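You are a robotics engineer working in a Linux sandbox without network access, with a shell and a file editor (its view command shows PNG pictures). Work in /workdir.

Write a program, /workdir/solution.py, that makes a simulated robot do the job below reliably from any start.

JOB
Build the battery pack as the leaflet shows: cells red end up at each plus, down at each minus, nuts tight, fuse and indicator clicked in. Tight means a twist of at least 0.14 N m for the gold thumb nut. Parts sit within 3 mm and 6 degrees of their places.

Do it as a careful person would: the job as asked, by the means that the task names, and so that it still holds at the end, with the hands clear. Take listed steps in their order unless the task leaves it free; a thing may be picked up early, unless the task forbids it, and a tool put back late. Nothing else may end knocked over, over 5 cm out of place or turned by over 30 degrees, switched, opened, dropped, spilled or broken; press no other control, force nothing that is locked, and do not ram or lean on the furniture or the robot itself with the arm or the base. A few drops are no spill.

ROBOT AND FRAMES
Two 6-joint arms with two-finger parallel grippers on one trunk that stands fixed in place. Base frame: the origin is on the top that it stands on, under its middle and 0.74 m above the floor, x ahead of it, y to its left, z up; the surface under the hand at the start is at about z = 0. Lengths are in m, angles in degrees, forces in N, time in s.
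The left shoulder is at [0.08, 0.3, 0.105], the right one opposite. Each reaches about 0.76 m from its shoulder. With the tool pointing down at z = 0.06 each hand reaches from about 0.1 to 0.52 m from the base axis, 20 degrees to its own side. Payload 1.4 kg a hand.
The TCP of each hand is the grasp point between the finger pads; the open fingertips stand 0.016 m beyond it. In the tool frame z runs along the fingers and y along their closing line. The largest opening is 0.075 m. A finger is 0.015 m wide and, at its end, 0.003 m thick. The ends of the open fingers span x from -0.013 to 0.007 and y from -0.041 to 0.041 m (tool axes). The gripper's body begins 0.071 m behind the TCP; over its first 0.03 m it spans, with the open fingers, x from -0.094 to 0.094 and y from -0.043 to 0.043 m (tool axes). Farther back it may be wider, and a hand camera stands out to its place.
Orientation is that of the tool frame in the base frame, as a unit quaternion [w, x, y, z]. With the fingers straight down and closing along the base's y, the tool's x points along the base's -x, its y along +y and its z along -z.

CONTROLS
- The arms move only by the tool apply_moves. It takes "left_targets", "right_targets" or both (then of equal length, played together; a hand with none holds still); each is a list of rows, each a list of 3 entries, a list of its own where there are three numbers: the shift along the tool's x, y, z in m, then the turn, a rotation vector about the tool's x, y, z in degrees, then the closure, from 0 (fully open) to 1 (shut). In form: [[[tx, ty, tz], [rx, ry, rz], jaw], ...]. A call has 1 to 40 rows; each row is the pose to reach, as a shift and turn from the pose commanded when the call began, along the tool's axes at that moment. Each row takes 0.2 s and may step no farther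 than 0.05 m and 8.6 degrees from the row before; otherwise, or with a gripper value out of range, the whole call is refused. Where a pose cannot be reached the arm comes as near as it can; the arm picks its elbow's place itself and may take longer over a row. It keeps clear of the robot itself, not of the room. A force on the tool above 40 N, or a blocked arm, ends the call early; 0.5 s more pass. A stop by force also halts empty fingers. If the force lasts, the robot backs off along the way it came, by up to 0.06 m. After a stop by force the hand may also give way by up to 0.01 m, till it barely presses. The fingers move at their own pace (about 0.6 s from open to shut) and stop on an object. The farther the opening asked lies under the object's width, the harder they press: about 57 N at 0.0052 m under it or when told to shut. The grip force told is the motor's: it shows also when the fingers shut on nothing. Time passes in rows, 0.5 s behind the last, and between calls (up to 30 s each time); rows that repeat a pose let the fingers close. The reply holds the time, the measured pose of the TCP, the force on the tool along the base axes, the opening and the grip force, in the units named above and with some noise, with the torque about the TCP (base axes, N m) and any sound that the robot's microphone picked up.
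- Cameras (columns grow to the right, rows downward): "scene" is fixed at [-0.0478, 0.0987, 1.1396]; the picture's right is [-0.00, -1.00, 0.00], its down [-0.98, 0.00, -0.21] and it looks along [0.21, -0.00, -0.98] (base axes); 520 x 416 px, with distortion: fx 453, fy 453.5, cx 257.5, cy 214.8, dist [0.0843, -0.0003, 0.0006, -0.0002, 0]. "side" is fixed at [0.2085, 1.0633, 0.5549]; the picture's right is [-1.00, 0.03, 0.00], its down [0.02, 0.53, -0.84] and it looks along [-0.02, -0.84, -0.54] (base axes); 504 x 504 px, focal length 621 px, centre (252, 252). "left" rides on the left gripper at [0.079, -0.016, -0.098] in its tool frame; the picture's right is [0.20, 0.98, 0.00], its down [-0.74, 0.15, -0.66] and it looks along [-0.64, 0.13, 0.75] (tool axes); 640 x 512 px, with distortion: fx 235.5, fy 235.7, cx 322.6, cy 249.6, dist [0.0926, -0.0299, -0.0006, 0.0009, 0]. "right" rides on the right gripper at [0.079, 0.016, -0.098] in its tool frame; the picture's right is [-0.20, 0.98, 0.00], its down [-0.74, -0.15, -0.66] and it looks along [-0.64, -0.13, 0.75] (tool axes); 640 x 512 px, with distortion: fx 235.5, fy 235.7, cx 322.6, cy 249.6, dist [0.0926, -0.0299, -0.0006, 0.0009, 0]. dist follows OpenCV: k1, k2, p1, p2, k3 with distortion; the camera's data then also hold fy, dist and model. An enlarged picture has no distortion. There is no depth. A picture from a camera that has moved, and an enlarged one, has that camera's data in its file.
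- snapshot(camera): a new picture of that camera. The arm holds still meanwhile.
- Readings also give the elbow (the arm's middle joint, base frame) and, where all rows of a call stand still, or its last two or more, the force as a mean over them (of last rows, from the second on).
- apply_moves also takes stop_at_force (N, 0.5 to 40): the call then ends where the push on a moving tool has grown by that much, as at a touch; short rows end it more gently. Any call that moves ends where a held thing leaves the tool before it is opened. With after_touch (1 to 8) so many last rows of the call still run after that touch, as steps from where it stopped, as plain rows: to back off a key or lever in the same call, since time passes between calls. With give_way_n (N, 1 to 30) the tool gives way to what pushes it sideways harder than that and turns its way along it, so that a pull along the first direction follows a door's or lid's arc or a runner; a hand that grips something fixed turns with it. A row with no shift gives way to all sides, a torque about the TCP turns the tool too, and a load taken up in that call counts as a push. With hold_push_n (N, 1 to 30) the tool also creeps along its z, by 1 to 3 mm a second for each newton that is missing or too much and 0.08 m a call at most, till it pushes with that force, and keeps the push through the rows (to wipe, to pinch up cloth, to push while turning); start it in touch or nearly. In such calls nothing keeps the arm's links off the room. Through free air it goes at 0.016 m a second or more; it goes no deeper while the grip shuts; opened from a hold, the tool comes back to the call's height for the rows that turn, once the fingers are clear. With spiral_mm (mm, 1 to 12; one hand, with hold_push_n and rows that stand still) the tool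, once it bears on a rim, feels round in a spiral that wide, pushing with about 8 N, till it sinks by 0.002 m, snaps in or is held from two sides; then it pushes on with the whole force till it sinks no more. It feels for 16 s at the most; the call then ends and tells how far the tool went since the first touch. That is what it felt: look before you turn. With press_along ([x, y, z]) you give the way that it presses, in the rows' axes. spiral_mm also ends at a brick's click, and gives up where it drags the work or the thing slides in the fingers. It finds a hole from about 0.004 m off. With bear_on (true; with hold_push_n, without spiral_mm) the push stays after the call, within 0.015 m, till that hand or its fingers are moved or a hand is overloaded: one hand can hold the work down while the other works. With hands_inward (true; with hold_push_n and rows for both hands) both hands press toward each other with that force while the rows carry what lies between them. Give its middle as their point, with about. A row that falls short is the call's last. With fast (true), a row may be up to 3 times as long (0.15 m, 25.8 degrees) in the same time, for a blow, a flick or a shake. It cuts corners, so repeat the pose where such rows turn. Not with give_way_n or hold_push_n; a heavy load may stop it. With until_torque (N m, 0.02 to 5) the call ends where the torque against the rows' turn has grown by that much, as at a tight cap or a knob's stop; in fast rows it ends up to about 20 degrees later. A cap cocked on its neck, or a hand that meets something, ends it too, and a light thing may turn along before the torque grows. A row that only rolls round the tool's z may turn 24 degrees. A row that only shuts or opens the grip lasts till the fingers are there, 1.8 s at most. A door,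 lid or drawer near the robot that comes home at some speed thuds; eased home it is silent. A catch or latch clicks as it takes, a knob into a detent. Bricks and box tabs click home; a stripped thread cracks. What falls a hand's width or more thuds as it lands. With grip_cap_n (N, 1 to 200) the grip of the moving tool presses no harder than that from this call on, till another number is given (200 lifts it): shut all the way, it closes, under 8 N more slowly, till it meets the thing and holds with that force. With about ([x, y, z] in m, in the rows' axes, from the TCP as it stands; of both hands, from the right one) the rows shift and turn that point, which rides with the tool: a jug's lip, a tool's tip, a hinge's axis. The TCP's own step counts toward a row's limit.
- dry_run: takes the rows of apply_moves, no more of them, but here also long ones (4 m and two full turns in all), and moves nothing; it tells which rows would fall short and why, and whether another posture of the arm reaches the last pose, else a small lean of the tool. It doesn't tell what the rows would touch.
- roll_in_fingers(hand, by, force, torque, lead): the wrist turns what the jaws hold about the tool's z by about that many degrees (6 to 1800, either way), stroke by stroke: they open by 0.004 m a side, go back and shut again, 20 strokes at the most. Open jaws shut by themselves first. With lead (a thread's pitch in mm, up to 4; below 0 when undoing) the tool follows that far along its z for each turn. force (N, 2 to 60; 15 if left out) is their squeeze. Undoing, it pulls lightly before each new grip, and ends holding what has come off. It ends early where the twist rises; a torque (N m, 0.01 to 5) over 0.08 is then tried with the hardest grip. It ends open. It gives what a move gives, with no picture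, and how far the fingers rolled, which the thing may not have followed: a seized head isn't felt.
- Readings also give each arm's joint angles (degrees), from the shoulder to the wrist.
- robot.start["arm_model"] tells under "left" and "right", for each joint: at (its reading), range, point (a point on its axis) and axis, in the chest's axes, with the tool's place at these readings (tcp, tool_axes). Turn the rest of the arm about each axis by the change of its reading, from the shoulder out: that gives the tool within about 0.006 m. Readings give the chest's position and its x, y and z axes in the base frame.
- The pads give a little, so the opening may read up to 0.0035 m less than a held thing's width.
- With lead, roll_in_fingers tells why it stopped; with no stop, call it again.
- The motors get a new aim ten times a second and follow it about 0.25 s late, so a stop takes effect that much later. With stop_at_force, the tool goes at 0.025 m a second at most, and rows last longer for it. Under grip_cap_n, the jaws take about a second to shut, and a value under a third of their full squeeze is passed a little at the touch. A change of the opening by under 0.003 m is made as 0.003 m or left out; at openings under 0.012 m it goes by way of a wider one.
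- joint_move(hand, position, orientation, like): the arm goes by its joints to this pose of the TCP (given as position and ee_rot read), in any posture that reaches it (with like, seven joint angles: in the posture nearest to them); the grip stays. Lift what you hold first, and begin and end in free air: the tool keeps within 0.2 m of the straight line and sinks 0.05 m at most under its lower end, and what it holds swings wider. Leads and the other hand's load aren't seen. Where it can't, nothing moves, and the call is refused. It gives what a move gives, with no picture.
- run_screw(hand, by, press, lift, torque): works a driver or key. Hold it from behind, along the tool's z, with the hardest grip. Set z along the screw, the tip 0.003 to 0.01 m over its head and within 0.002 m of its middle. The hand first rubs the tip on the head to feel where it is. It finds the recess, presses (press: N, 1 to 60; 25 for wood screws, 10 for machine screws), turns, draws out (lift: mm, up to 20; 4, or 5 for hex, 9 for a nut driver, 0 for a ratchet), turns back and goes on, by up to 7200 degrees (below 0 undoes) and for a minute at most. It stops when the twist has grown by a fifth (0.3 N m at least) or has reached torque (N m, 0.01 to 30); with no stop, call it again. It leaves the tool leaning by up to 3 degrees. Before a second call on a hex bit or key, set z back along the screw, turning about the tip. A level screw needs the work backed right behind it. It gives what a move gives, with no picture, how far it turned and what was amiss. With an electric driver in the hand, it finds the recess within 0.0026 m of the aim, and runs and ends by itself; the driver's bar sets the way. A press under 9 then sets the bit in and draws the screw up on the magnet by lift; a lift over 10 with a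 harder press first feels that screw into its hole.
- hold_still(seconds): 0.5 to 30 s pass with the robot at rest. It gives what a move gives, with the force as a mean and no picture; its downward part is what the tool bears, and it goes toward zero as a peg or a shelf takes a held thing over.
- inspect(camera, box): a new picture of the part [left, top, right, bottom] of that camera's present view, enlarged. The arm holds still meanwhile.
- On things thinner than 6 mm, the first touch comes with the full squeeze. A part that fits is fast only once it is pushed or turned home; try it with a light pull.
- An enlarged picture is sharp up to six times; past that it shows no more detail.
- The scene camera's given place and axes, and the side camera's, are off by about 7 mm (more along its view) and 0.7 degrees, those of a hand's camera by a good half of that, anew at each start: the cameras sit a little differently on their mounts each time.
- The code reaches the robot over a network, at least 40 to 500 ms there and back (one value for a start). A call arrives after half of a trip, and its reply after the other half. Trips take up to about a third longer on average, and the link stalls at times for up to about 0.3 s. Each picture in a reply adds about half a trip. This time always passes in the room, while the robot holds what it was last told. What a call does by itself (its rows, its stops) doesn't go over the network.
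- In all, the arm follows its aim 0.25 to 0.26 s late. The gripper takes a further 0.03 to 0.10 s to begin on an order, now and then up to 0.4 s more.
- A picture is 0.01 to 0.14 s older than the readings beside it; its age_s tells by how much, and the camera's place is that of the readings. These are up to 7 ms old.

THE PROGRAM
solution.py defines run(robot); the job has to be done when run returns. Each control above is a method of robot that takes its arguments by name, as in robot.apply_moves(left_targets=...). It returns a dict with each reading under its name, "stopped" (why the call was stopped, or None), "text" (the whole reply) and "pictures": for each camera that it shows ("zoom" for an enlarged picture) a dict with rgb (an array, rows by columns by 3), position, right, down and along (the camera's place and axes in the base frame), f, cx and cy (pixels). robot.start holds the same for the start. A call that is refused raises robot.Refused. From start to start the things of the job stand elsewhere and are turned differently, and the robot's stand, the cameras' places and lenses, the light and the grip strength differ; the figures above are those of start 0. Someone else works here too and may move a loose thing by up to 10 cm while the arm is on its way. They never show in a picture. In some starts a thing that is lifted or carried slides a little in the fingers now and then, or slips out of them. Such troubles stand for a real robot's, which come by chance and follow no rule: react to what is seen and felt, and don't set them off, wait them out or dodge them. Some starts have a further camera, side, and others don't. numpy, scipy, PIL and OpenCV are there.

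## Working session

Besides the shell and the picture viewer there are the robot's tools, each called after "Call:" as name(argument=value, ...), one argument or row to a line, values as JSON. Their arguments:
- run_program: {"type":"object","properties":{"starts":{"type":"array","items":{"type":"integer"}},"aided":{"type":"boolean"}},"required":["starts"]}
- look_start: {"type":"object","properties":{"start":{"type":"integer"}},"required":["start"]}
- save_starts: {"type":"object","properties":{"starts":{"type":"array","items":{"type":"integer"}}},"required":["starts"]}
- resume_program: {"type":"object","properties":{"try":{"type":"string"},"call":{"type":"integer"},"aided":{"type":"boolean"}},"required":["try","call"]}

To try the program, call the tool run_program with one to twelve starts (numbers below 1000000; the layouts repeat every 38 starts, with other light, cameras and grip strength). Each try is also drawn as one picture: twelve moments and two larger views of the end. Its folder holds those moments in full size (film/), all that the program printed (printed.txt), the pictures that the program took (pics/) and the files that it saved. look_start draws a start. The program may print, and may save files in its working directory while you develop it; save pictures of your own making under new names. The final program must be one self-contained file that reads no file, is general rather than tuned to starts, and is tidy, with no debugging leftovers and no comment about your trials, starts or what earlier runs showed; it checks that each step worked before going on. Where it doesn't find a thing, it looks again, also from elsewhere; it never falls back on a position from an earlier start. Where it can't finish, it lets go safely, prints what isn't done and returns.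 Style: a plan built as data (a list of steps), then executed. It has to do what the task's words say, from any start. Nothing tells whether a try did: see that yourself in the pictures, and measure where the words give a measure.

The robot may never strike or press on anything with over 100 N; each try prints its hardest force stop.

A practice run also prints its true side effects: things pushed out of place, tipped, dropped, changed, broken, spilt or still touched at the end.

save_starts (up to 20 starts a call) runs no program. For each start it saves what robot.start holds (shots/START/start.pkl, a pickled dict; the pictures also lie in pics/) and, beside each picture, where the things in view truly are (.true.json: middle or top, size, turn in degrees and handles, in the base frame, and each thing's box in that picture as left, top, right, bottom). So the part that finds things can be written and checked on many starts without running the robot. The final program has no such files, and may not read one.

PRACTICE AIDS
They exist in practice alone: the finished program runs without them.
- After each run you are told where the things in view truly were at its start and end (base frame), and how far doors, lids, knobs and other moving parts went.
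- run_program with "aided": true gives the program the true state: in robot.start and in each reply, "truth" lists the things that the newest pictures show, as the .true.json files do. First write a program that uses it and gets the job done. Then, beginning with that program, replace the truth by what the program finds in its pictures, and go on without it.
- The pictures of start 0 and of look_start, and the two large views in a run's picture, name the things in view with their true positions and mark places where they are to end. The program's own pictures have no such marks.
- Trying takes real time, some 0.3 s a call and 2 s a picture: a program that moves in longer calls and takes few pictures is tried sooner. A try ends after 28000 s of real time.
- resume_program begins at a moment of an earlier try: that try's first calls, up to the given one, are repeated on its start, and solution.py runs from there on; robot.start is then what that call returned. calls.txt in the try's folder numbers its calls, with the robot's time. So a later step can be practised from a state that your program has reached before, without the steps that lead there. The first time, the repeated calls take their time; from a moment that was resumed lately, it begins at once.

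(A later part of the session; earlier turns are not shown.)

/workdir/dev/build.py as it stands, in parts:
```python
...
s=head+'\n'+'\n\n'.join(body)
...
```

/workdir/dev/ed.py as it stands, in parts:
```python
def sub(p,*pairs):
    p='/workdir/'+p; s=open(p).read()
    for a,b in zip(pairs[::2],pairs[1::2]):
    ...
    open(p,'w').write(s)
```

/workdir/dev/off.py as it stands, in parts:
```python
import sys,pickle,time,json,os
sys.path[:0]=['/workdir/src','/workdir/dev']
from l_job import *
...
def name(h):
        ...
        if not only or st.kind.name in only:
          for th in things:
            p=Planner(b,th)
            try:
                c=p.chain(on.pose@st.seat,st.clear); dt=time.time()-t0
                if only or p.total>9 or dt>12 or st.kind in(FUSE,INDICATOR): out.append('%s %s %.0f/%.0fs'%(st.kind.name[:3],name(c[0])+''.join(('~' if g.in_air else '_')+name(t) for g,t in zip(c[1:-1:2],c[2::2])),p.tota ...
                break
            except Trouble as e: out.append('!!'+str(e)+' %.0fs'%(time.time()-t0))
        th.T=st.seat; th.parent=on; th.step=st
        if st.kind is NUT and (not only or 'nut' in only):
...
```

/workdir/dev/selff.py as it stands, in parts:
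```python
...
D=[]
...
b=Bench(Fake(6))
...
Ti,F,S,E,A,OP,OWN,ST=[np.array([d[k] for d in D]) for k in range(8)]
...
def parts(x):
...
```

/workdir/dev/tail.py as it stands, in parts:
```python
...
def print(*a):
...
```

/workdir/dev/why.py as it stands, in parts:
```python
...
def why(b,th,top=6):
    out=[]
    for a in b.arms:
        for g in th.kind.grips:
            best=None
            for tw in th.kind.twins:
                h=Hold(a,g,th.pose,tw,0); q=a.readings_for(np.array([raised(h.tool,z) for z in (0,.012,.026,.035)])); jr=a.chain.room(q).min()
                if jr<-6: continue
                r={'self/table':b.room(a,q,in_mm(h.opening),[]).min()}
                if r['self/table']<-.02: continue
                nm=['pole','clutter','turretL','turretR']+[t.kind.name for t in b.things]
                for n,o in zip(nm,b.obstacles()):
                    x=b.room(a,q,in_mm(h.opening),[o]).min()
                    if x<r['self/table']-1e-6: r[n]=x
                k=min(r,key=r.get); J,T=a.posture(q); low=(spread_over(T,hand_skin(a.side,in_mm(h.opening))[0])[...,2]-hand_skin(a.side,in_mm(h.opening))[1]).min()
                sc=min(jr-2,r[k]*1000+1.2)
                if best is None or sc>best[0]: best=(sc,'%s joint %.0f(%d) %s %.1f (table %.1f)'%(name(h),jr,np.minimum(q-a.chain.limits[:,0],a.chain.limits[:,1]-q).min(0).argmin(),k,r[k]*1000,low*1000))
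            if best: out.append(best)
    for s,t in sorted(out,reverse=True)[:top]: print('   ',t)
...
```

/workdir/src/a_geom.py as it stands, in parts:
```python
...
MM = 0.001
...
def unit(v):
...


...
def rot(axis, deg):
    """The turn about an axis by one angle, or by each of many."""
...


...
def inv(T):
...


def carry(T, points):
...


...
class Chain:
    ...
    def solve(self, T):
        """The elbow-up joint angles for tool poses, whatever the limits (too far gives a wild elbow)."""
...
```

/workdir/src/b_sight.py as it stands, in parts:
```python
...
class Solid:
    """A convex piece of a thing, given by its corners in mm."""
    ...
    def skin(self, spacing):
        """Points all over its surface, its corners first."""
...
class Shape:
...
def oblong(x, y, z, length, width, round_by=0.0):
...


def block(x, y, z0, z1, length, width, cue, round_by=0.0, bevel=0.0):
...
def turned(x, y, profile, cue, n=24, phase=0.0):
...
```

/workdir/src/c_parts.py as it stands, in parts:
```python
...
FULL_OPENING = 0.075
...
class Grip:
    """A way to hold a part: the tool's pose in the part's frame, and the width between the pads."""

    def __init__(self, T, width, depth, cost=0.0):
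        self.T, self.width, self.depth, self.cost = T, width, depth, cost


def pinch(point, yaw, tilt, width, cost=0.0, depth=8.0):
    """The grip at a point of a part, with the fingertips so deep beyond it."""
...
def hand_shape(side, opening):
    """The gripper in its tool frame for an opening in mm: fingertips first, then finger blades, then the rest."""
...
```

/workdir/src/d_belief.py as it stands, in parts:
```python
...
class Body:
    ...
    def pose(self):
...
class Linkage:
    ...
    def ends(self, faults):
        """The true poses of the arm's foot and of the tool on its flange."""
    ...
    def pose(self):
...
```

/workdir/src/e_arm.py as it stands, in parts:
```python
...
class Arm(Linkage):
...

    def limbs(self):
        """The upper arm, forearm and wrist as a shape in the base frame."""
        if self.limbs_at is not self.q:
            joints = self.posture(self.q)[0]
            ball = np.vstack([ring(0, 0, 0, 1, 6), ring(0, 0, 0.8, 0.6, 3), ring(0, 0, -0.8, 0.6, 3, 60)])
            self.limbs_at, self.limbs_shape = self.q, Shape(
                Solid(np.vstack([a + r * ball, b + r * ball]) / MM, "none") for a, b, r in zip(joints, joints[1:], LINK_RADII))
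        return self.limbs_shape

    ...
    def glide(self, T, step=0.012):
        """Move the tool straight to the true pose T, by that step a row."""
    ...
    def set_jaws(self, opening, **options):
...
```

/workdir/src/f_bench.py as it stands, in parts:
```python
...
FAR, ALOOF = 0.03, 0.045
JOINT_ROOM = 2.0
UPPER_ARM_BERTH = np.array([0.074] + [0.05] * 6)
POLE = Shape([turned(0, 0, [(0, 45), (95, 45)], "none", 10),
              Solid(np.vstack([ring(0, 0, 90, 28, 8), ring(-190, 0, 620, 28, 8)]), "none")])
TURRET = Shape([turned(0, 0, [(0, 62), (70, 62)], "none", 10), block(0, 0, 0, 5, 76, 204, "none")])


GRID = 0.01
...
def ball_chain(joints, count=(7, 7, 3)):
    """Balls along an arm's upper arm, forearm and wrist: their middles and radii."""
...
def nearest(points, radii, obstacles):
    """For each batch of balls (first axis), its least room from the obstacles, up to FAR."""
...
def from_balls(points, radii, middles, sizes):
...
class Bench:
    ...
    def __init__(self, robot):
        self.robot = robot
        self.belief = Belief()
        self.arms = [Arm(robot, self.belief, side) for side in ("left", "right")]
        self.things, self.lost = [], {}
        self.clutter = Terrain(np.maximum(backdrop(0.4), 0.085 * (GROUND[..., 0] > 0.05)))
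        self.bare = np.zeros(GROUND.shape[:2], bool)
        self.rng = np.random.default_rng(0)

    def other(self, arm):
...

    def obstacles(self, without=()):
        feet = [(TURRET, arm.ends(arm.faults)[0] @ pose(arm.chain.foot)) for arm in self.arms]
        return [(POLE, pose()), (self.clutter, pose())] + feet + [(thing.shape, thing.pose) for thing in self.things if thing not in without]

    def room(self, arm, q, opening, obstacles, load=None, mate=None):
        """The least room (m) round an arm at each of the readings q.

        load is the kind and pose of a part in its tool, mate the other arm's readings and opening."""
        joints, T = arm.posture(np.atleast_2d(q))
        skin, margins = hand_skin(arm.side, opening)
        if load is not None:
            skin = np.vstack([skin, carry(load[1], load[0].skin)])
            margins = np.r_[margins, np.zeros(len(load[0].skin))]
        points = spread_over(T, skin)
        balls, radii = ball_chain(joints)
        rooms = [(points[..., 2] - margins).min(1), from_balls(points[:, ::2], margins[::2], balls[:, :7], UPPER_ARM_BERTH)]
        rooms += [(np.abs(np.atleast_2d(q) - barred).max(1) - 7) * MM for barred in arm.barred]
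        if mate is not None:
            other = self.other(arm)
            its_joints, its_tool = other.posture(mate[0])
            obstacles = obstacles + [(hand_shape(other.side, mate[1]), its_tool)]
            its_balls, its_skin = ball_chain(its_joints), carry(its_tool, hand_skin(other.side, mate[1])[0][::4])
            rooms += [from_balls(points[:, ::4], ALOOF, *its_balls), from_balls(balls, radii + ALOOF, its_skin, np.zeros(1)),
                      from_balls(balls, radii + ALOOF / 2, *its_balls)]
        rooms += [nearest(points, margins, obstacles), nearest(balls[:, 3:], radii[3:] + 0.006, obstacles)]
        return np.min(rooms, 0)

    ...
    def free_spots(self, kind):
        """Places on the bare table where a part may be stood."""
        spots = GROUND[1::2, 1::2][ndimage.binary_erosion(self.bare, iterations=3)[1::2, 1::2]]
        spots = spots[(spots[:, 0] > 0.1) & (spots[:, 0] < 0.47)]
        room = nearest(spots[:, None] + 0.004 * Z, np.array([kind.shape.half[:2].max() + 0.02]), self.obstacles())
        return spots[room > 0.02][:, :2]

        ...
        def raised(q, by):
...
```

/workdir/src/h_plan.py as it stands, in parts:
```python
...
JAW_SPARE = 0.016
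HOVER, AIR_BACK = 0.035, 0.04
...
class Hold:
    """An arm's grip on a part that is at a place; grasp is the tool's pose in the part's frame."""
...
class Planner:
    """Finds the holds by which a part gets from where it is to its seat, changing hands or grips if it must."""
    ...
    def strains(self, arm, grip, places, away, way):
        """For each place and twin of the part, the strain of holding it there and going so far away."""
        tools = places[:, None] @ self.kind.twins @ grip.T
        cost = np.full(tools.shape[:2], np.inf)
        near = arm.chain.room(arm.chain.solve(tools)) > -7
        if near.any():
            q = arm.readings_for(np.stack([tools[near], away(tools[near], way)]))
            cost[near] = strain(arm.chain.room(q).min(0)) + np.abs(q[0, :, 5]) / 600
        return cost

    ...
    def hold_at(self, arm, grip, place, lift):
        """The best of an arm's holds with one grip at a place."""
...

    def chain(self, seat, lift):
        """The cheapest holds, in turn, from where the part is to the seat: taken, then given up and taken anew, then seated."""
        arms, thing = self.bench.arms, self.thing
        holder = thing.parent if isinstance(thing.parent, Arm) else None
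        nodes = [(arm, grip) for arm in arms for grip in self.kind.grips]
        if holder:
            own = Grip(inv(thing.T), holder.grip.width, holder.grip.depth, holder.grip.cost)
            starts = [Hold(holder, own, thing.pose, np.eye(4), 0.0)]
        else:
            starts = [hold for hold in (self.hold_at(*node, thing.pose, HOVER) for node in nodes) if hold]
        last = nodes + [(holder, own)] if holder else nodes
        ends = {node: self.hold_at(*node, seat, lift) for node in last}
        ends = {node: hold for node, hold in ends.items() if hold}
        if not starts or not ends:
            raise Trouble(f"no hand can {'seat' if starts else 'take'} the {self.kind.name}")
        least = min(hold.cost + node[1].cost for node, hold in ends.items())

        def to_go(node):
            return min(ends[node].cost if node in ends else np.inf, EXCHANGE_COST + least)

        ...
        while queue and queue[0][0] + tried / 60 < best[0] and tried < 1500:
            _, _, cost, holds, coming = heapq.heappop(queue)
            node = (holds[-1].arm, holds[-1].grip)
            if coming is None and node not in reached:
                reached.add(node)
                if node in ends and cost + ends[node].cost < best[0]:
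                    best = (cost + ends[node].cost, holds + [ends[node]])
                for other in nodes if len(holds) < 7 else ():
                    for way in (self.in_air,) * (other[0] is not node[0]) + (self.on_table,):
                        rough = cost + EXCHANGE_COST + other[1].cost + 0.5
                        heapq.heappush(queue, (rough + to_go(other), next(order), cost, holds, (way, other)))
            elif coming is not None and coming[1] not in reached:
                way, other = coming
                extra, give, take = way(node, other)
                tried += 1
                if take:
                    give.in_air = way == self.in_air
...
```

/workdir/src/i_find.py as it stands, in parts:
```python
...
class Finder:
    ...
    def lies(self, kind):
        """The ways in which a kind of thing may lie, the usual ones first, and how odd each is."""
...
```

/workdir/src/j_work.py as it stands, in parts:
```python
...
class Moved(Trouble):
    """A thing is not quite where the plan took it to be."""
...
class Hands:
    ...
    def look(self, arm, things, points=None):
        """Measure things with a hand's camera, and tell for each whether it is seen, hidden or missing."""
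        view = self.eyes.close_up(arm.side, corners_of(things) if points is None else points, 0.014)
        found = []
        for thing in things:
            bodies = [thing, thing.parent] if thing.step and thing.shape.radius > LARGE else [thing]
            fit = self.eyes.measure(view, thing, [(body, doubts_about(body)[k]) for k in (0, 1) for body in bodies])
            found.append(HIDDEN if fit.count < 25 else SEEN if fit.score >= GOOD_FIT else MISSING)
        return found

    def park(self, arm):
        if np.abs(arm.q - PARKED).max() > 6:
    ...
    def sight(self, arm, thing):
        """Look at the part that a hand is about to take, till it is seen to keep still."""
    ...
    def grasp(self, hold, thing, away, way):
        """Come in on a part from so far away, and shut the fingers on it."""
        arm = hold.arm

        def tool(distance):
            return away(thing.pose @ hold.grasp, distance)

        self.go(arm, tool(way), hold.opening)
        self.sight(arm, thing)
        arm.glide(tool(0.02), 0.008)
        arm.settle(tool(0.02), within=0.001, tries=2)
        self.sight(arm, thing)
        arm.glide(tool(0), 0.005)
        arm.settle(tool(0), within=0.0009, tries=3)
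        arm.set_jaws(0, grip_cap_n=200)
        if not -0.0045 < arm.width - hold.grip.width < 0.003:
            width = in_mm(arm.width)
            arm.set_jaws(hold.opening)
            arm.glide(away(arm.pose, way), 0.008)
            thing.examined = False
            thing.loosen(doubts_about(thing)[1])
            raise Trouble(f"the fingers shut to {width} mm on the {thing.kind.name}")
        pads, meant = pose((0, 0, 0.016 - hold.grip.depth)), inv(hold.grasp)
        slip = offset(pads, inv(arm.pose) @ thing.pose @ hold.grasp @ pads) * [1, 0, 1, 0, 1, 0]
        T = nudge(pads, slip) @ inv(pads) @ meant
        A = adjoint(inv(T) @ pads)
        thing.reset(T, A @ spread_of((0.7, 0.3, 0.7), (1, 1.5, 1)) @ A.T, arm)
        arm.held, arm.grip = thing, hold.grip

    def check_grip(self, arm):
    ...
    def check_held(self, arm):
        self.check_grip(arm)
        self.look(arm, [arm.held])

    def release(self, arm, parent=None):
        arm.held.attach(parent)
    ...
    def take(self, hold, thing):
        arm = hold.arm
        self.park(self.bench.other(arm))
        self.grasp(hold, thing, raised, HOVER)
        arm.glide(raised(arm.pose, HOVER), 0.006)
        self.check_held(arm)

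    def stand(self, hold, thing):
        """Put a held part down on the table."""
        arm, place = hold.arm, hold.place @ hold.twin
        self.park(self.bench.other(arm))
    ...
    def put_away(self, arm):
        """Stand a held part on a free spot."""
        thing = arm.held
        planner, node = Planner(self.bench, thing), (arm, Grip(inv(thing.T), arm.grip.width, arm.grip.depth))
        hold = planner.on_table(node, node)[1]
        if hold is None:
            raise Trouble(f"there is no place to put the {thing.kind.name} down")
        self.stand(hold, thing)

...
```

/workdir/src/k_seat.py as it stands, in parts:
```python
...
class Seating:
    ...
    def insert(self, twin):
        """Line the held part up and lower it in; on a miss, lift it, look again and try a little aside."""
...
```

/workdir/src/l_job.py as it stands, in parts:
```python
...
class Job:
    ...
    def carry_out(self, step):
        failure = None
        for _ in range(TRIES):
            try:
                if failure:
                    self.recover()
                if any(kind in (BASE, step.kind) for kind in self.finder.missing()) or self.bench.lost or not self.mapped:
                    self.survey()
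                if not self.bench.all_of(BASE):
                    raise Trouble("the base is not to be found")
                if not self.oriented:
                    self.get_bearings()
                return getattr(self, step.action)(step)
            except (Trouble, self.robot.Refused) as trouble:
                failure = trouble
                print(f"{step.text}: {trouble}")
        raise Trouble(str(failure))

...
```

```bash
cd /workdir; sed -n '1,/^def res/p' dev/selff.py | head -n -1 > /tmp/t.py; cat >> /tmp/t.py <<'E'
p=parts(x0); d=p.min((0,2)); kk=p.reshape(5,len(D),3,12).min(3).transpose(1,0,2).reshape(len(D),-1).argmin(1)
for own in (True,False):
  print(own,np.percentile(d[ST&(OWN==own)],[1,5,25,50,75,95,99]))
  idx=[i for i in np.argsort(-d) if ST[i] and OWN[i]==own]
  for i in idx[:22]+idx[-5:]:
    print('%.0f'%d[i],'fbncm'[kk[i]//3]+'TSU'[kk[i]%3],D[i][8][0],OP[i],D[i][9].round(),'shoulder in tool',(carry(Ti[i],S[i])*1000).round(),'up',unit(Ti[i][:3,:3]@(E[i]-S[i])).round(1))
E
python3 /tmp/t.py
```

```text
True [-15.09  -9.43  -2.88   1.29   8.34  32.99  44.34]
48 fT l 45 [-92.  12. 135.  63.  72.  28.] shoulder in tool [  81. -107.  -53.] up [ 0.4  0.1 -0.9]
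45 fS r 75 [ 71.   9. 134.  70. 114. -69.] shoulder in tool [-45. 152. -38.] up [ 0.5  0.3 -0.8]
45 bS l 45 [ 87. -22. 148.  54.  95. -89.] shoulder in tool [-49. 135. -92.] up [ 0.1  0.4 -0.9]
45 fS r 45 [-83.  -4. 140.  59.  82.  30.] shoulder in tool [ 85. -91. -66.] up [ 0.3 -0.  -0.9]
44 bS l 45 [ 86. -23. 147.  56. 113.  89.] shoulder in tool [ -10. -134.  -92.] up [-0.4 -0.4 -0.8]
44 cU r 45 [-94.   9. 133.  64.  80.  20.] shoulder in tool [107. -80. -43.] up [ 0.3  0.1 -0.9]
41 fT l 45 [-86.  14. 136.  64.  72.  25.] shoulder in tool [  82. -101.  -50.] up [ 0.4  0.1 -0.9]
40 bS l 45 [ 93.  -3. 144.  55. 112. -51.] shoulder in tool [ 24. 133. -88.] up [ 0.5  0.  -0.9]
40 fS r 45 [-99.  -5. 142.  57.  75.  46.] shoulder in tool [  44. -126.  -78.] up [ 0.4 -0.1 -0.9]
39 cS l 45 [ 85.   3. 139.  60. 106. -35.] shoulder in tool [ 67. 112. -65.] up [ 0.4 -0.  -0.9]
38 bS l 45 [-80. -25. 148.  55.  68. -85.] shoulder in tool [ -3. 129. -94.] up [-0.3  0.4 -0.9]
38 bS l 45 [ 70. -24. 148.  56.  91. -88.] shoulder in tool [-40. 129. -87.] up [ 0.   0.4 -0.9]
38 fS r 45 [-80.   8. 139.  62.  72.  29.] shoulder in tool [  70. -103.  -61.] up [ 0.5  0.1 -0.9]
38 fS l 45 [ 89.  -4. 142.  58. 106. -43.] shoulder in tool [ 48. 122. -76.] up [ 0.4  0.  -0.9]
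37 bS l 45 [ 81. -24. 148.  56.  90. -82.] shoulder in tool [-26. 128. -87.] up [ 0.1  0.4 -0.9]
36 bU r 45 [-78. -18. 145.  54.  89.  42.] shoulder in tool [  66. -100.  -86.] up [ 0.2 -0.2 -0.9]
36 bS l 45 [ 84.  -6. 150.  52. 117. -59.] shoulder in tool [  -3.  130. -106.] up [ 0.6  0.1 -0.8]
35 bS l 45 [ 69. -26. 148.  58.  72. -90.] shoulder in tool [-17. 125. -87.] up [-0.3  0.4 -0.9]
34 bS r 45 [ 48. -13. 145.  56.  79.  54.] shoulder in tool [  28. -125.  -83.] up [ 0.3 -0.2 -0.9]
34 fS l 45 [-91.  -5. 143.  58.  74.  43.] shoulder in tool [  45. -118.  -77.] up [ 0.4 -0.1 -0.9]
33 bS r 45 [ 90. -16. 146.  55.  98. -56.] shoulder in tool [ 25. 124. -84.] up [ 0.3  0.2 -0.9]
32 bS r 75 [-77. -36. 155.  42.  99.  74.] shoulder in tool [  -1. -127. -130.] up [-0.1 -0.3 -0.9]
-15 bS r 45 [ 42. -21. 155.  61. 108. -48.] shoulder in tool [ -2.  81. -97.] up [ 0.6  0.3 -0.8]
-16 fT r 45 [-17.  -3. 147.  64.  82.  14.] shoulder in tool [ 60. -39. -69.] up [ 0.5 -0.  -0.8]
-18 bS r 75 [ 27. -35. 158.  65. 133. -67.] shoulder in tool [ -61.   82. -115.] up [ 0.7  0.4 -0.5]
-18 fT l 45 [-21.   8. 145.  65.  80.  13.] shoulder in tool [ 67. -43. -62.] up [ 0.5  0.  -0.9]
-19 bS r 75 [-15. -53. 156.  65. 136.  97.] shoulder in tool [   2.  -81. -112.] up [-0.6 -0.6 -0.5]
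False [-6.57 -2.91  6.15 21.26 33.92 47.78 55.35]
58 fT l 45 [ 89.  32. 101.  12. 132.  43.] shoulder in tool [-76. 161. -54.] up [-0.4 -0.2 -0.9]
56 nU r 45 [ 88.  39.  77.  59. 122.  81.] shoulder in tool [-18. 177. -95.] up [-0.2 -0.4 -0.9]
53 bU l 45 [ 91.  30. 107.   3. 131.  38.] shoulder in tool [-93. 154. -31.] up [-0.4 -0.2 -0.9]
52 fT r 45 [ 82.  24. 121. -22.  85.  -3.] shoulder in tool [-148.   53.   54.] up [-0.5  0.2 -0.9]
50 nU r 45 [ 86.  41.  74.  54. 120.  70.] shoulder in tool [-20. 163. -92.] up [-0.1 -0.4 -0.9]
49 nU r 45 [83. 47. 61. 66. 97. 53.] shoulder in tool [-61. 153. -78.] up [ 0.3 -0.3 -0.9]
46 fT l 45 [ 84.  23. 119. -14.  80.  -7.] shoulder in tool [-157.    9.   53.] up [-0.4  0.3 -0.9]
43 fS r 45 [ 82.  46.  65.  52. 105.  40.] shoulder in tool [-58. 145. -72.] up [ 0.1 -0.2 -1. ]
43 bU r 45 [ 75.  38.  87.  35.  44. -63.] shoulder in tool [-132. -100.   12.] up [-0.6  0.5 -0.6]
43 bU l 45 [ 78.  31.  97.  15.  74. -20.] shoulder in tool [-162.   27.   17.] up [-0.3  0.4 -0.9]
43 fS l 45 [ 86.  32. 104.  -5. 121.  25.] shoulder in tool [-87. 142. -39.] up [-0.4 -0.1 -0.9]
42 fS r 45 [ 85.  34.  98.   3. 121.  28.] shoulder in tool [-75. 144. -55.] up [-0.4 -0.1 -0.9]
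42 fS r 45 [ 78.  33.  91.  23.  67. -31.] shoulder in tool [-162.   -5.   14.] up [-0.3  0.4 -0.8]
41 bU r 45 [ 80.  29. 111. -15.  83.  -5.] shoulder in tool [-134.   71.   28.] up [-0.4  0.2 -0.9]
41 bU r 45 [ 78.  32.  94.  25.  56. -46.] shoulder in tool [-146.  -79.   12.] up [-0.5  0.5 -0.7]
41 fT l 45 [ 77.  30. 102.   5.  68. -22.] shoulder in tool [-153.   19.   29.] up [-0.4  0.4 -0.8]
40 fS r 45 [ 83.  38.  81.  34. 108.  32.] shoulder in tool [-78. 142. -56.] up [-0.  -0.1 -1. ]
39 bU r 45 [ 82.  27. 102.  11.  87.  -4.] shoulder in tool [-160.   62.   14.] up [-0.2  0.2 -1. ]
39 fS l 45 [ 83.  46.  66.  48. 108.  40.] shoulder in tool [-48. 140. -75.] up [ 0.  -0.2 -1. ]
39 fS l 45 [81. 51. 55. 64. 98. 36.] shoulder in tool [-70. 140. -74.] up [ 0.3 -0.1 -0.9]
38 bU r 45 [ 76.  34.  94.  12.  68. -24.] shoulder in tool [-149.   33.   19.] up [-0.3  0.4 -0.9]
38 fS l 45 [ 85.  35.  95.   7. 117.  26.] shoulder in tool [-75. 140. -55.] up [-0.3 -0.1 -0.9]
-4 cU l 45 [ 74.  55.  52.  71.  77. 100.] shoulder in tool [114.  76. -63.] up [ 0.2 -0.5 -0.8]
-5 cU r 45 [ 72.  68.  29.  78.  72. 108.] shoulder in tool [119.  15. -53.] up [ 0.2 -0.5 -0.8]
-6 cU r 45 [ 74.  48.  70.  53.  66. 111.] shoulder in tool [110.  68. -46.] up [ 0.3 -0.5 -0.8]
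-7 cU l 45 [73. 67. 36. 78. 62. 89.] shoulder in tool [ 90.  83. -53.] up [ 0.5 -0.5 -0.7]
-9 cU l 45 [73. 64. 38. 76. 68. 96.] shoulder in tool [106.  63. -52.] up [ 0.4 -0.5 -0.8]
```

```bash
cd /workdir; sed -n '1,/^def boxd/p' dev/selff.py | head -n -1 > /tmp/t.py; cat >> /tmp/t.py <<'E'
PS=[]
for d in D:
    a=b.arms[d[8]=='right']; T=inv(np.diag([1,-1 if d[8]=='left' else 1,1,1.])@d[0]); PS.append(carry(T,np.vstack([s.skin(.01) for s in hand_shape(d[8],d[5]).solids]))-d[1])
n=min(map(len,PS)); PS=np.array([p[np.linspace(0,len(p)-1,n).astype(int)] for p in PS])*1000
S_=(S-F)*1000; E_=(E-F)*1000; u=(E_-S_)/np.linalg.norm(E_-S_,axis=1,keepdims=True)
t=np.clip(np.einsum('nkj,nj->nk',PS-S_[:,None],u),0,260); DU=np.linalg.norm(PS-S_[:,None]-t[...,None]*u[:,None],axis=2)
def parts(x):
    xa,xb,yb,h,xa2,xb2,yb2,ru,ru2,mo=x; c=[]
    sol=Solid([[i,j,0] for i in(xa,xb) for j in(-yb,yb)]+[[i,j,h] for i in(xa2,xb2) for j in(-yb2,yb2)],'none')
    f=(PS@sol.planes[:,:3].T+sol.planes[:,3]*1000).max(2).min(1)
    return np.array([f,(DU-ru-(ru2-ru)*t/260).min(1)-mo*~OWN])
x0=np.array([-38,38,102,70,-40,40,60,42,42,0.])
def res(x):
    d=parts(x).min(0); return np.r_[np.where(ST,d,np.minimum(d,0)),(x-x0)*.02]
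r=least_squares(res,x0,loss='soft_l1',f_scale=3,diff_step=None,x_scale=5,max_nfev=40)
print(r.x.round()); p=parts(r.x); d=p.min(0)
for own in (True,False):
  for k in (0,1):
    m=ST&(OWN==own)&(p.argmin(0)==k); print(own,k,m.sum(),np.percentile(d[m],[1,5,25,50,75,95,99]) if m.any() else '')
for i in [i for i in np.argsort(-d) if ST[i]][:14]: print('%.0f'%d[i],p[:,i].round(),OWN[i],D[i][8][0],OP[i],D[i][9].round(),(inv(np.diag([1,-1 if D[i][8]=='left' else 1,1,1.])@Ti[i])[:3,3]*1000-F[i]*1000).round())
E
time python3 /tmp/t.py
```

```text
[-38.  38. 102.  71. -40.  40.  61.  45.  14.   9.]
True 0 131 [-9.15 -7.28 -1.57  4.44  8.11 14.84 22.67]
True 1 267 [-9.62 -7.36 -3.22 -0.01  3.12  8.97 15.2 ]
False 0 80 [-8.31 -4.87  2.53  5.66  8.67 15.33 21.23]
False 1 28 [-15.32 -12.92  -2.88   0.16   3.47  10.18  16.03]
27 [29. 27.] True l 30 [ 41. -10. 139.  73.  52. -79.] [  37. -122.   47.]
25 [25. 60.] False r 45 [ 88.  39.  77.  59. 122.  81.] [  63. -155.   16.]
24 [24. 46.] True r 75 [ 71.   9. 134.  70. 114. -69.] [140.  84.  39.]
23 [23. 43.] True l 45 [ 87. -22. 148.  54.  95. -89.] [  67. -151.   18.]
22 [26. 22.] True r 75 [-58.   1. 137.  70. 127. -18.] [ -41. -143.   70.]
21 [21. 41.] True l 45 [ 86. -23. 147.  56. 113.  89.] [  37. -152.   17.]
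20 [20. 24.] False l 45 [ 81.  40.  75.  47.  85. -14.] [ 67. 131.  17.]
19 [19. 26.] True r 45 [  68.  -25.  148.   58.   86. -109.] [ 87. 133.  18.]
19 [19. 53.] False r 45 [ 86.  41.  74.  54. 120.  70.] [  79. -134.   16.]
19 [19. 31.] True r 75 [-77. -36. 155.  42.  99.  74.] [  57. -171.   20.]
19 [27. 19.] True r 30 [-60. -31. 153.  51. 114. -39.] [ -21. -148.   35.]
19 [19. 36.] True l 45 [ 70. -24. 148.  56.  91. -88.] [  94. -122.   18.]
18 [18. 30.] False l 45 [ 83.  44.  68.  66.  76. -79.] [ 53. 147.  17.]
17 [22. 17.] False l 45 [ 86.  45.  66.  63.  83. -46.] [ 47. 149.  18.]
real	0m12.213s
user	0m12.044s
sys	0m0.344s
```

```bash
cd /workdir; sed -i 's/diff_step=None/diff_step=0.02/; s/42,42,0.\])/42,42,5.])/' /tmp/t.py; time python3 /tmp/t.py
```

```text
[-38.  19. 124.  61. -40.  43.  90.  44.  13.   7.]
True 0 134 [-13.15  -5.26  -2.42  -0.67   1.73   6.23  10.95]
True 1 264 [-9.42 -7.1  -3.06  0.07  3.06  8.77 11.35]
False 0 89 [-6.91 -3.24 -1.17  0.18  2.34  5.33  8.41]
False 1 19 [-13.21 -11.48  -7.18   1.05   3.47   7.77   8.58]
15 [15. 62.] False r 45 [ 88.  39.  77.  59. 122.  81.] [  63. -155.   16.]
13 [76. 13.] True r 75 [-23.  -5. 130.  73.  37. -35.] [173.  54. 103.]
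12 [14. 12.] True r 75 [-37. -29. 145.  54. 116. -23.] [  54. -151.   63.]
11 [23. 11.] True r 75 [-40. -52. 142.  63. 108. -23.] [  52. -134.  109.]
11 [48. 11.] True l 30 [ 18.  15. 140.  57. 132. -12.] [140.  78.  23.]
11 [11. 43.] True l 45 [ 87. -22. 148.  54.  95. -89.] [  67. -151.   18.]
11 [11. 46.] True r 75 [ 71.   9. 134.  70. 114. -69.] [140.  84.  39.]
11 [13. 11.] True l 45 [-23.   8. 140.  63. 105. -23.] [52. 88. 15.]
11 [30. 11.] True l 30 [-36.  17. 133.  63. 138.  13.] [ 37. 169.  36.]
10 [10. 19.] True r 30 [-60. -31. 153.  51. 114. -39.] [ -21. -148.   35.]
10 [40. 10.] True r 45 [-35.   3. 133.  61.  91.  -5.] [106. -83.  17.]
10 [10. 27.] True l 30 [ 41. -10. 139.  73.  52. -79.] [  37. -122.   47.]
10 [40. 10.] True l 45 [-49. -11. 139.  47.  90.  -5.] [114. 135.  18.]
10 [20. 10.] True r 45 [ 29.  -7. 143.  60.  99. -28.] [109.   8.  17.]
real	0m18.721s
user	0m18.423s
sys	0m0.492s
```

```bash
cd /workdir; cat > /tmp/e.py <<'E'
import sys; sys.path.insert(0,'/workdir/dev')
from ed import sub
sub('src/f_bench.py','''UPPER_ARM_BERTH = np.array([0.074] + [0.05] * 6)
''','''BERTHS = (0.009, 0.003, -0.003)
UPPER_ARM_RADII = np.array([46, 44, 40, 38, 36, 36, 36]) * MM
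''','''TURRET = Shape([turned(0, 0, [(0, 62), (70, 62)], "none", 10), block(0, 0, 0, 5, 76, 204, "none")])

''','''TURRET = Shape([Solid(np.vstack([oblong(-9, 0, 0, 58, 248), oblong(0, 0, 61, 84, 180)]), "none"), block(0, 0, 0, 5, 76, 204, "none"),
                turned(0, 0, [(0, 42), (105, 58), (140, 42)], "none", 12)])
''','''        self.rng = np.random.default_rng(0)
''','''        self.berth = BERTHS[0]
        self.rng = np.random.default_rng(0)
''','''    def obstacles(self, without=()):
        feet = [(TURRET, arm.ends(arm.faults)[0] @ pose(arm.chain.foot)) for arm in self.arms]
        return [(POLE, pose()), (self.clutter, pose())] + feet + [(thing.shape, thing.pose) for thing in self.things if thing not in without]
''','''    def feet(self):
        return [(TURRET, arm.ends(arm.faults)[0] @ pose(arm.chain.foot)) for arm in self.arms]

    def obstacles(self, without=()):
        return [(POLE, pose()), (self.clutter, pose())] + [(thing.shape, thing.pose) for thing in self.things if thing not in without]
''','''from_balls(points[:, ::2], margins[::2], balls[:, :7], UPPER_ARM_BERTH)]''','''nearest(points, self.berth, self.feet()),
                 from_balls(points[:, ::2], self.berth, balls[:, :7], UPPER_ARM_RADII)]''',
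'''            rooms += [from_balls(points[:, ::4], ALOOF, *its_balls), from_balls(balls, radii + ALOOF, its_skin, np.zeros(1)),
                      from_balls(balls, radii + ALOOF / 2, *its_balls)]''','''            aloof = np.minimum(np.arange(len(radii)) * ALOOF / 4, ALOOF)
            rooms += [from_balls(points[:, ::4], 0, its_balls, radii + aloof), from_balls(balls, radii + aloof, its_skin, np.zeros(1)),
                      from_balls(balls, radii + ALOOF / 2, its_balls, radii)]''',
'its_balls, its_skin = ball_chain(its_joints), carry','its_balls, its_skin = ball_chain(its_joints)[0], carry',
'''0.02]), self.obstacles())''','''0.02]), self.obstacles() + self.feet())''')
sub('src/c_parts.py','''    """A way to hold a part: the tool's pose in the part's frame, and the width between the pads."""

    def __init__(self, T, width, depth, cost=0.0):
        self.T, self.width, self.depth, self.cost = T, width, depth, cost
''','''    """A way to hold a part: the tool's pose in the part's frame, and the width between the pads.

    A rough grip isn't square to the part, and serves only to move it to another spot."""

    def __init__(self, T, width, depth, cost=0.0, rough=False):
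        self.T, self.width, self.depth, self.cost, self.rough = T, width, depth, cost, rough
''')
sub('src/h_plan.py','''    def chain(self, seat, lift):''','''    def rough_grips(self):
        """Grips from all round on a small part as it lies."""
        corners = carry(self.thing.pose, self.kind.shape.corners)
        middle, low = carry(self.thing.pose, self.kind.shape.middle), corners[:, 2].min()
        for yaw, tilt in itertools.product(range(0, 360, 15), (0, 15, -15, 30, -30, -45, -60)):
            across = (corners - middle) @ rot(Z, yaw)[:, 1]
            grip = pinch(np.r_[middle[:2], low + 0.006] / MM, yaw, tilt, 2 * np.abs(across).max() / MM, depth=2.5 - abs(tilt) / 30)
            if grip.width < FULL_OPENING - JAW_SPARE:
                yield Grip(inv(self.thing.pose) @ grip.T, grip.width, grip.depth, abs(tilt) / 30 + grip.width / 0.01, rough=True)

    def first_holds(self, grips):
        holds = (self.hold_at(arm, grip, self.thing.pose, HOVER) for grip in grips for arm in self.bench.arms)
        return [hold for hold in holds if hold]

    def chain(self, seat, lift):''','''            own = Grip(inv(thing.T), holder.grip.width, holder.grip.depth, holder.grip.cost)
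            starts = [Hold(holder, own, thing.pose, np.eye(4), 0.0)]
        else:
            starts = [hold for hold in (self.hold_at(*node, thing.pose, HOVER) for node in nodes) if hold]
        last = nodes + [(holder, own)] if holder else nodes
''','''            starts = [Hold(holder, holder.grip_now(), thing.pose, np.eye(4), 0.0)]
        else:
            starts = self.first_holds(self.kind.grips) or sorted(
                self.first_holds(self.rough_grips()), key=lambda hold: hold.cost + hold.grip.cost)[:6]
        last = nodes + [(holder, starts[0].grip)] if holder and not holder.grip.rough else nodes
''','''(other[0] is not node[0]) +''','''(other[0] is not node[0] and not node[1].rough) +''',
'''        tools = places[:, None] @ self.kind.twins @ grip.T
        cost = np.full(tools.shape[:2], np.inf)
        near = arm.chain.room(arm.chain.solve(tools)) > -7
''','''        tools = places[:, None] @ self.kind.twins @ grip.T
        cost = np.full(tools.shape[:2], np.inf)
        near = arm.chain.room(arm.chain.solve(tools)) > -7
        near[:, 1:] &= not grip.rough
''')
sub('src/e_arm.py','''    def limbs(self):''','''    def grip_now(self):
        """The grip on the held part, as it was last seen."""
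        return Grip(inv(self.held.T), self.grip.width, self.grip.depth, self.grip.cost, self.grip.rough)

    def limbs(self):''')
sub('src/j_work.py','''(arm, Grip(inv(thing.T), arm.grip.width, arm.grip.depth))''','''(arm, arm.grip_now())''',
'''        for thing in things:
            try:
                return Planner(self.bench, thing).chain(seat, lift), thing
            except Trouble:
                if thing is things[-1]:
                    raise
''','''        """The holds for the first of the things that can be brought to the seat, if need be close by the robot itself."""
        for self.bench.berth, thing in itertools.product(BERTHS, things):
            try:
                return Planner(self.bench, thing).chain(seat, lift), thing
            except Trouble as trouble:
                failure = trouble
        raise failure
''','''        arm.set_jaws(0, grip_cap_n=200)
        if not -0.0045 < arm.width - hold.grip.width < 0.003:
''','''        arm.set_jaws(0, grip_cap_n=15 if hold.grip.rough else 200)
        if not (arm.width > 0.007 if hold.grip.rough else -0.0045 < arm.width - hold.grip.width < 0.003):
''','''        arm.held, arm.grip = thing, hold.grip
''','''        arm.held, arm.grip = thing, copy.copy(hold.grip)
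        if hold.grip.rough:
            arm.grip.width = arm.width
''','''        self.check_grip(arm)
        self.look(arm, [arm.held])
''','''        self.check_grip(arm)
        if not arm.grip.rough:
            self.look(arm, [arm.held])
''','''        arm.glide(raised(arm.pose, HOVER), 0.006)
        self.sight(arm, thing)
''','''        arm.glide(raised(arm.pose, HOVER), 0.006)
        if arm.grip.rough:
            thing.examined = False
            raise Moved(f"the {thing.kind.name} was moved to where it can be gripped")
        self.sight(arm, thing)
''')
sub('src/l_job.py','''        failure = None
''','''        failure, self.bench.berth = None, BERTHS[0]
''')
sub('dev/off.py','''          for th in things:
            p=Planner(b,th)''','''          for b.berth,th in itertools.product(BERTHS,things):
            p=Planner(b,th)''',"out.append('%s %s %.0f/%.0fs'%(st.kind.name[:3],","out.append('%s %s %.0f/%.0fs'%(st.kind.name[:3]+'*'*c[0].grip.rough,",
"        th.T=st.seat;","        b.berth=BERTHS[0]; th.T=st.seat;")
sub('dev/why.py',"'turretL','turretR'","")
E
python3 /tmp/e.py; sed -i "s/\['pole','clutter',\]/['pole','clutter']/" dev/why.py
export OMP_NUM_THREADS=1; (timeout 570 python3 dev/off.py fuse indicator $(seq 0 2 37) > /tmp/a.txt 2>&1 & timeout 570 python3 dev/off.py fuse indicator $(seq 1 2 37) > /tmp/b.txt 2>&1; wait); cat /tmp/a.txt /tmp/b.txt | sort -n;  python3 dev/off.py nut 6
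```

```text
0 fus L-90@15_L-55@17 10/4s | ind L-15@13_L+0@13 8/0s
1 fus L+0@13 3/0s | ind* L+23@9_L+0@13 10/2s
2 fus L+112@13~R-40@18 12/3s | ind L+15@13 2/0s
3 fus L-70@16 5/0s | ind L+0@13 1/0s
4 fus L-62@17 3/0s | ind L+15@13 2/0s
5 fus L-55@17 3/0s | ind L+30@14_L+15@13 9/0s
6 fus L-55@17 3/0s | ind L-15@13 5/0s
7 fus L-62@17 3/0s | ind L+15@13 2/0s
8 fus L-80@15 4/0s | ind L+0@13_R+0@13 6/0s
9 !!no hand can take the fuse 1s | fus* L+104@11_R-55@17 16/5s | ind L+15@13 2/0s
10 fus L+40@17 5/0s | ind L+30@14 5/0s
11 fus L-55@17 3/0s | ind R+0@13 1/0s
12 fus R-80@15 5/0s | ind R+0@13_R+0@13 6/0s
13 fus L-62@17 3/0s | ind L+0@13 1/0s
14 fus L-55@17 3/0s | ind L+0@13 4/0s
15 fus L-55@17 3/0s | ind L+15@13_L-15@13 8/0s
16 fus L-55@17 3/0s | ind R+60@14 4/0s
17 fus L-55@17 3/0s | ind L+45@14_L+0@13 8/0s
18 fus L+90@15_L-55@17 11/9s | ind L+0@13 1/0s
19 fus R-40@18 1/1s | ind L+30@14_R+0@13 7/0s
20 fus L+100@14~R-40@18 11/2s | ind L+30@14_L+0@13 7/0s
21 fus L-55@17 4/0s | ind L+15@13 2/0s
22 fus* L+88@12_L-55@17 14/5s | ind L+0@13 1/0s
23 fus* L+88@12_L-55@17 13/3s | ind R+0@13 2/0s
24 fus L+0@13 3/0s | ind L+30@14 5/0s
25 !!no hand can take the fuse 1s | fus* L+123@11_L-55@17 14/3s | ind L+15@13_R-15@13 7/1s
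26 fus L-62@17 3/0s | ind L+0@13 1/0s
27 fus* L+88@12_L-55@17 11/6s | ind L+0@13 1/0s
28 fus* L+85@12_R-55@17 12/7s | ind L+15@13 2/0s
29 fus* L+88@12_R-55@17 12/9s | ind L+45@14 3/0s
30 fus L-55@17 3/0s | ind L+15@13_L-15@13 8/0s
31 fus L+125@12~R-40@18 16/2s | ind* L+23@9_L+0@13 11/3s
32 fus L+125@12~R-40@18 13/2s | ind L+30@14 2/0s
33 fus L-90@15_L-62@17 10/3s | ind L+0@13 1/0s
34 fus* L+85@12_L-55@17 13/5s | ind R+30@14 5/0s
35 fus L-80@15 4/1s | ind L+0@13 1/0s
36 fus L-62@17 3/0s | ind L+15@13 2/0s
37 fus L-55@17 3/0s | ind L+30@14_L+0@13 7/1s
6 nut R+10@8 2/4s | sw 210l10 | !!no hand can take the nut 4s | nut R+30@9 4/6s | sw 240r0
```

```bash
cd /workdir; python3 dev/build.py
```

```text
2769 lines
```

Call:
run_program(
  starts=[0,22],
)

```text
start 0: the program ran to its end; ended at 1871 s after 1290 calls; force stops 0; side effects: none; picture: runs/036_start0/film.png
truly, at the start (base frame, m): pack base middle [0.321, 0.236, 0.046], turned 44.0 degrees; lithium cell middle [0.256, 0.032, 0.037], turned -71.0 degrees; lithium cell middle [0.272, -0.017, 0.037], turned -71.0 degrees; lithium cell middle [0.289, -0.066, 0.037], turned -71.0 degrees; lithium cell middle [0.307, 0.049, 0.037], turned -71.0 degrees; lithium cell middle [0.323, 0.0, 0.037], turned -71.0 degrees; lithium cell middle [0.34, -0.049, 0.037], turned -71.0 degrees; spacer frame middle [0.343, 0.529, 0.02], turned -98.0 degrees; contact bridge middle [0.412, 0.519, 0.021], turned -98.0 degrees; gold thumb nut middle [0.132, 0.168, 0.007], turned 106.0 degrees; gold thumb nut middle [0.179, -0.039, 0.007], turned 81.0 degrees; plug-in fuse middle [0.184, 0.363, 0.005], turned -141.0 degrees; charge indicator middle [0.167, 0.26, 0.008], turned 158.0 degrees; switch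 plate middle [0.37, -0.385, 0.021], turned -90.0 degrees; plate rest middle [0.33, -0.385, 0.009], turned -90.0 degrees; keypad board middle [0.29, -0.385, 0.027], turned -90.0 degrees
truly, at the end (base frame, m): pack base middle [0.324, 0.226, 0.046], turned 37.0 degrees; lithium cell middle [0.315, 0.219, 0.04], turned -35.0 degrees; lithium cell middle [0.297, 0.205, 0.04], turned 28.0 degrees; lithium cell middle [0.371, 0.261, 0.04], turned -57.0 degrees; lithium cell middle [0.279, 0.191, 0.04], turned -35.0 degrees; lithium cell middle [0.352, 0.247, 0.04], turned -80.0 degrees; lithium cell middle [0.334, 0.233, 0.04], turned 20.0 degrees; spacer frame middle [0.324, 0.226, 0.052], turned -143.0 degrees; contact bridge middle [0.325, 0.225, 0.078], turned 37.0 degrees; gold thumb nut middle [0.259, 0.176, 0.089], turned 43.0 degrees; gold thumb nut middle [0.39, 0.276, 0.089], turned 148.0 degrees; plug-in fuse middle [0.296, 0.203, 0.088], turned -143.0 degrees; charge indicator middle [0.349, 0.244, 0.087], turned 37.0 degrees; fuse holder middle [0.255, 0.475, 0.005], turned -90.0 degrees; keypad board middle [0.29, -0.385, 0.027], turned -90.0 degrees; plate rest middle [0.33, -0.385, 0.009], turned -90.0 degrees
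nut 2 on its stud: the nut does not run down
nut 2 on its stud: the nut does not run down
nut 2 on its stud: the nut does not run down
nut 2 on its stud: the left arm was stopped: stopped in row 1 (left hand): the held thing left the tool; the commanded pose is now the measured one
fuse clicked in: the fuse is not where it was
indicator clicked in: the indicator was moved to where it can be gripped
indicator clicked in: the indicator is not where it was
END calls 1290 t 1871.0 real 1530

start 22: the program ran to its end; ended at 1310 s after 881 calls; force stops 0; side effects: none; picture: runs/036_start22/film.png
truly, at the start (base frame, m): pack base middle [0.2, 0.068, 0.046], turned -156.0 degrees; lithium cell middle [0.351, -0.099, 0.037], turned -92.0 degrees; lithium cell middle [0.349, -0.151, 0.037], turned -92.0 degrees; lithium cell middle [0.348, -0.203, 0.037], turned -92.0 degrees; lithium cell middle [0.405, -0.1, 0.037], turned -92.0 degrees; lithium cell middle [0.403, -0.152, 0.037], turned -92.0 degrees; lithium cell middle [0.205, -0.129, 0.033], turned 101.0 degrees; spacer frame middle [0.291, 0.252, 0.02], turned -98.0 degrees; contact bridge middle [0.36, 0.242, 0.021], turned -98.0 degrees; gold thumb nut middle [0.128, -0.128, 0.007], turned 31.0 degrees; gold thumb nut middle [0.275, -0.136, 0.007], turned -71.0 degrees; plug-in fuse middle [0.12, 0.209, 0.005], turned -30.0 degrees; charge indicator middle [0.177, 0.19, 0.008], turned -83.0 degrees; frame rest middle [0.326, 0.247, 0.008], turned -98.0 degrees; cell block middle [0.376, -0.152, 0.008], turned -92.0 degrees; fuse holder middle [0.205, 0.275, 0.005], turned -90.0 degrees
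truly, at the end (base frame, m): pack base middle [0.194, 0.064, 0.046], turned -156.0 degrees; lithium cell middle [0.205, 0.069, 0.041], turned -54.0 degrees; lithium cell middle [0.163, 0.05, 0.04], turned -157.0 degrees; lithium cell middle [0.142, 0.04, 0.04], turned -169.0 degrees; lithium cell middle [0.226, 0.078, 0.041], turned -3.0 degrees; lithium cell middle [0.184, 0.059, 0.041], turned 103.0 degrees; lithium cell middle [0.246, 0.088, 0.041], turned -160.0 degrees; spacer frame middle [0.194, 0.064, 0.052], turned 25.0 degrees; contact bridge middle [0.194, 0.064, 0.078], turned -155.0 degrees; gold thumb nut middle [0.269, 0.098, 0.09], turned -78.0 degrees; gold thumb nut middle [0.119, 0.03, 0.089], turned 137.0 degrees; plug-in fuse middle [0.12, 0.209, 0.005], turned -30.0 degrees; charge indicator middle [0.177, 0.19, 0.008], turned -83.0 degrees; keypad board middle [0.24, -0.585, 0.027], turned -90.0 degrees; fuse holder middle [0.205, 0.275, 0.005], turned -90.0 degrees; plate rest middle [0.28, -0.585, 0.009], turned -90.0 degrees
nut 2 on its stud: the nut does not run down
nut 2 on its stud: the nut does not run down
nut 2 on its stud: the left arm was stopped: stopped in row 9 (left hand): the held thing left the tool; the commanded pose is now the measured one
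nut 2 on its stud: the left arm was stopped: stopped in row 2 (left hand): the held thing left the tool; the commanded pose is now the measured one
nut 2 on its stud: the left arm was stopped: stopped in row 2 (left hand): the held thing left the tool; the commanded pose is now the measured one
nut 2 on its stud: the left arm was stopped: stopped in row 9 (left hand): the held thing left the tool; the commanded pose is now the measured one
nut 2 on its stud: the left arm was stopped: stopped in row 3 (left hand): the held thing left the tool; the commanded pose is now the measured one
nut 2 on its stud: the left arm was stopped: stopped in row 3 (left hand): the held thing left the tool; the commanded pose is now the measured one
gave up: the left arm was stopped: stopped in row 3 (left hand): the held thing left the tool; the commanded pose is now the measured one
not done: nut 2 on its stud; nut 1 tight; nut 2 tight; nut 1 tight; fuse clicked in; indicator clicked in
END calls 881 t 1309.5 real 1063
```

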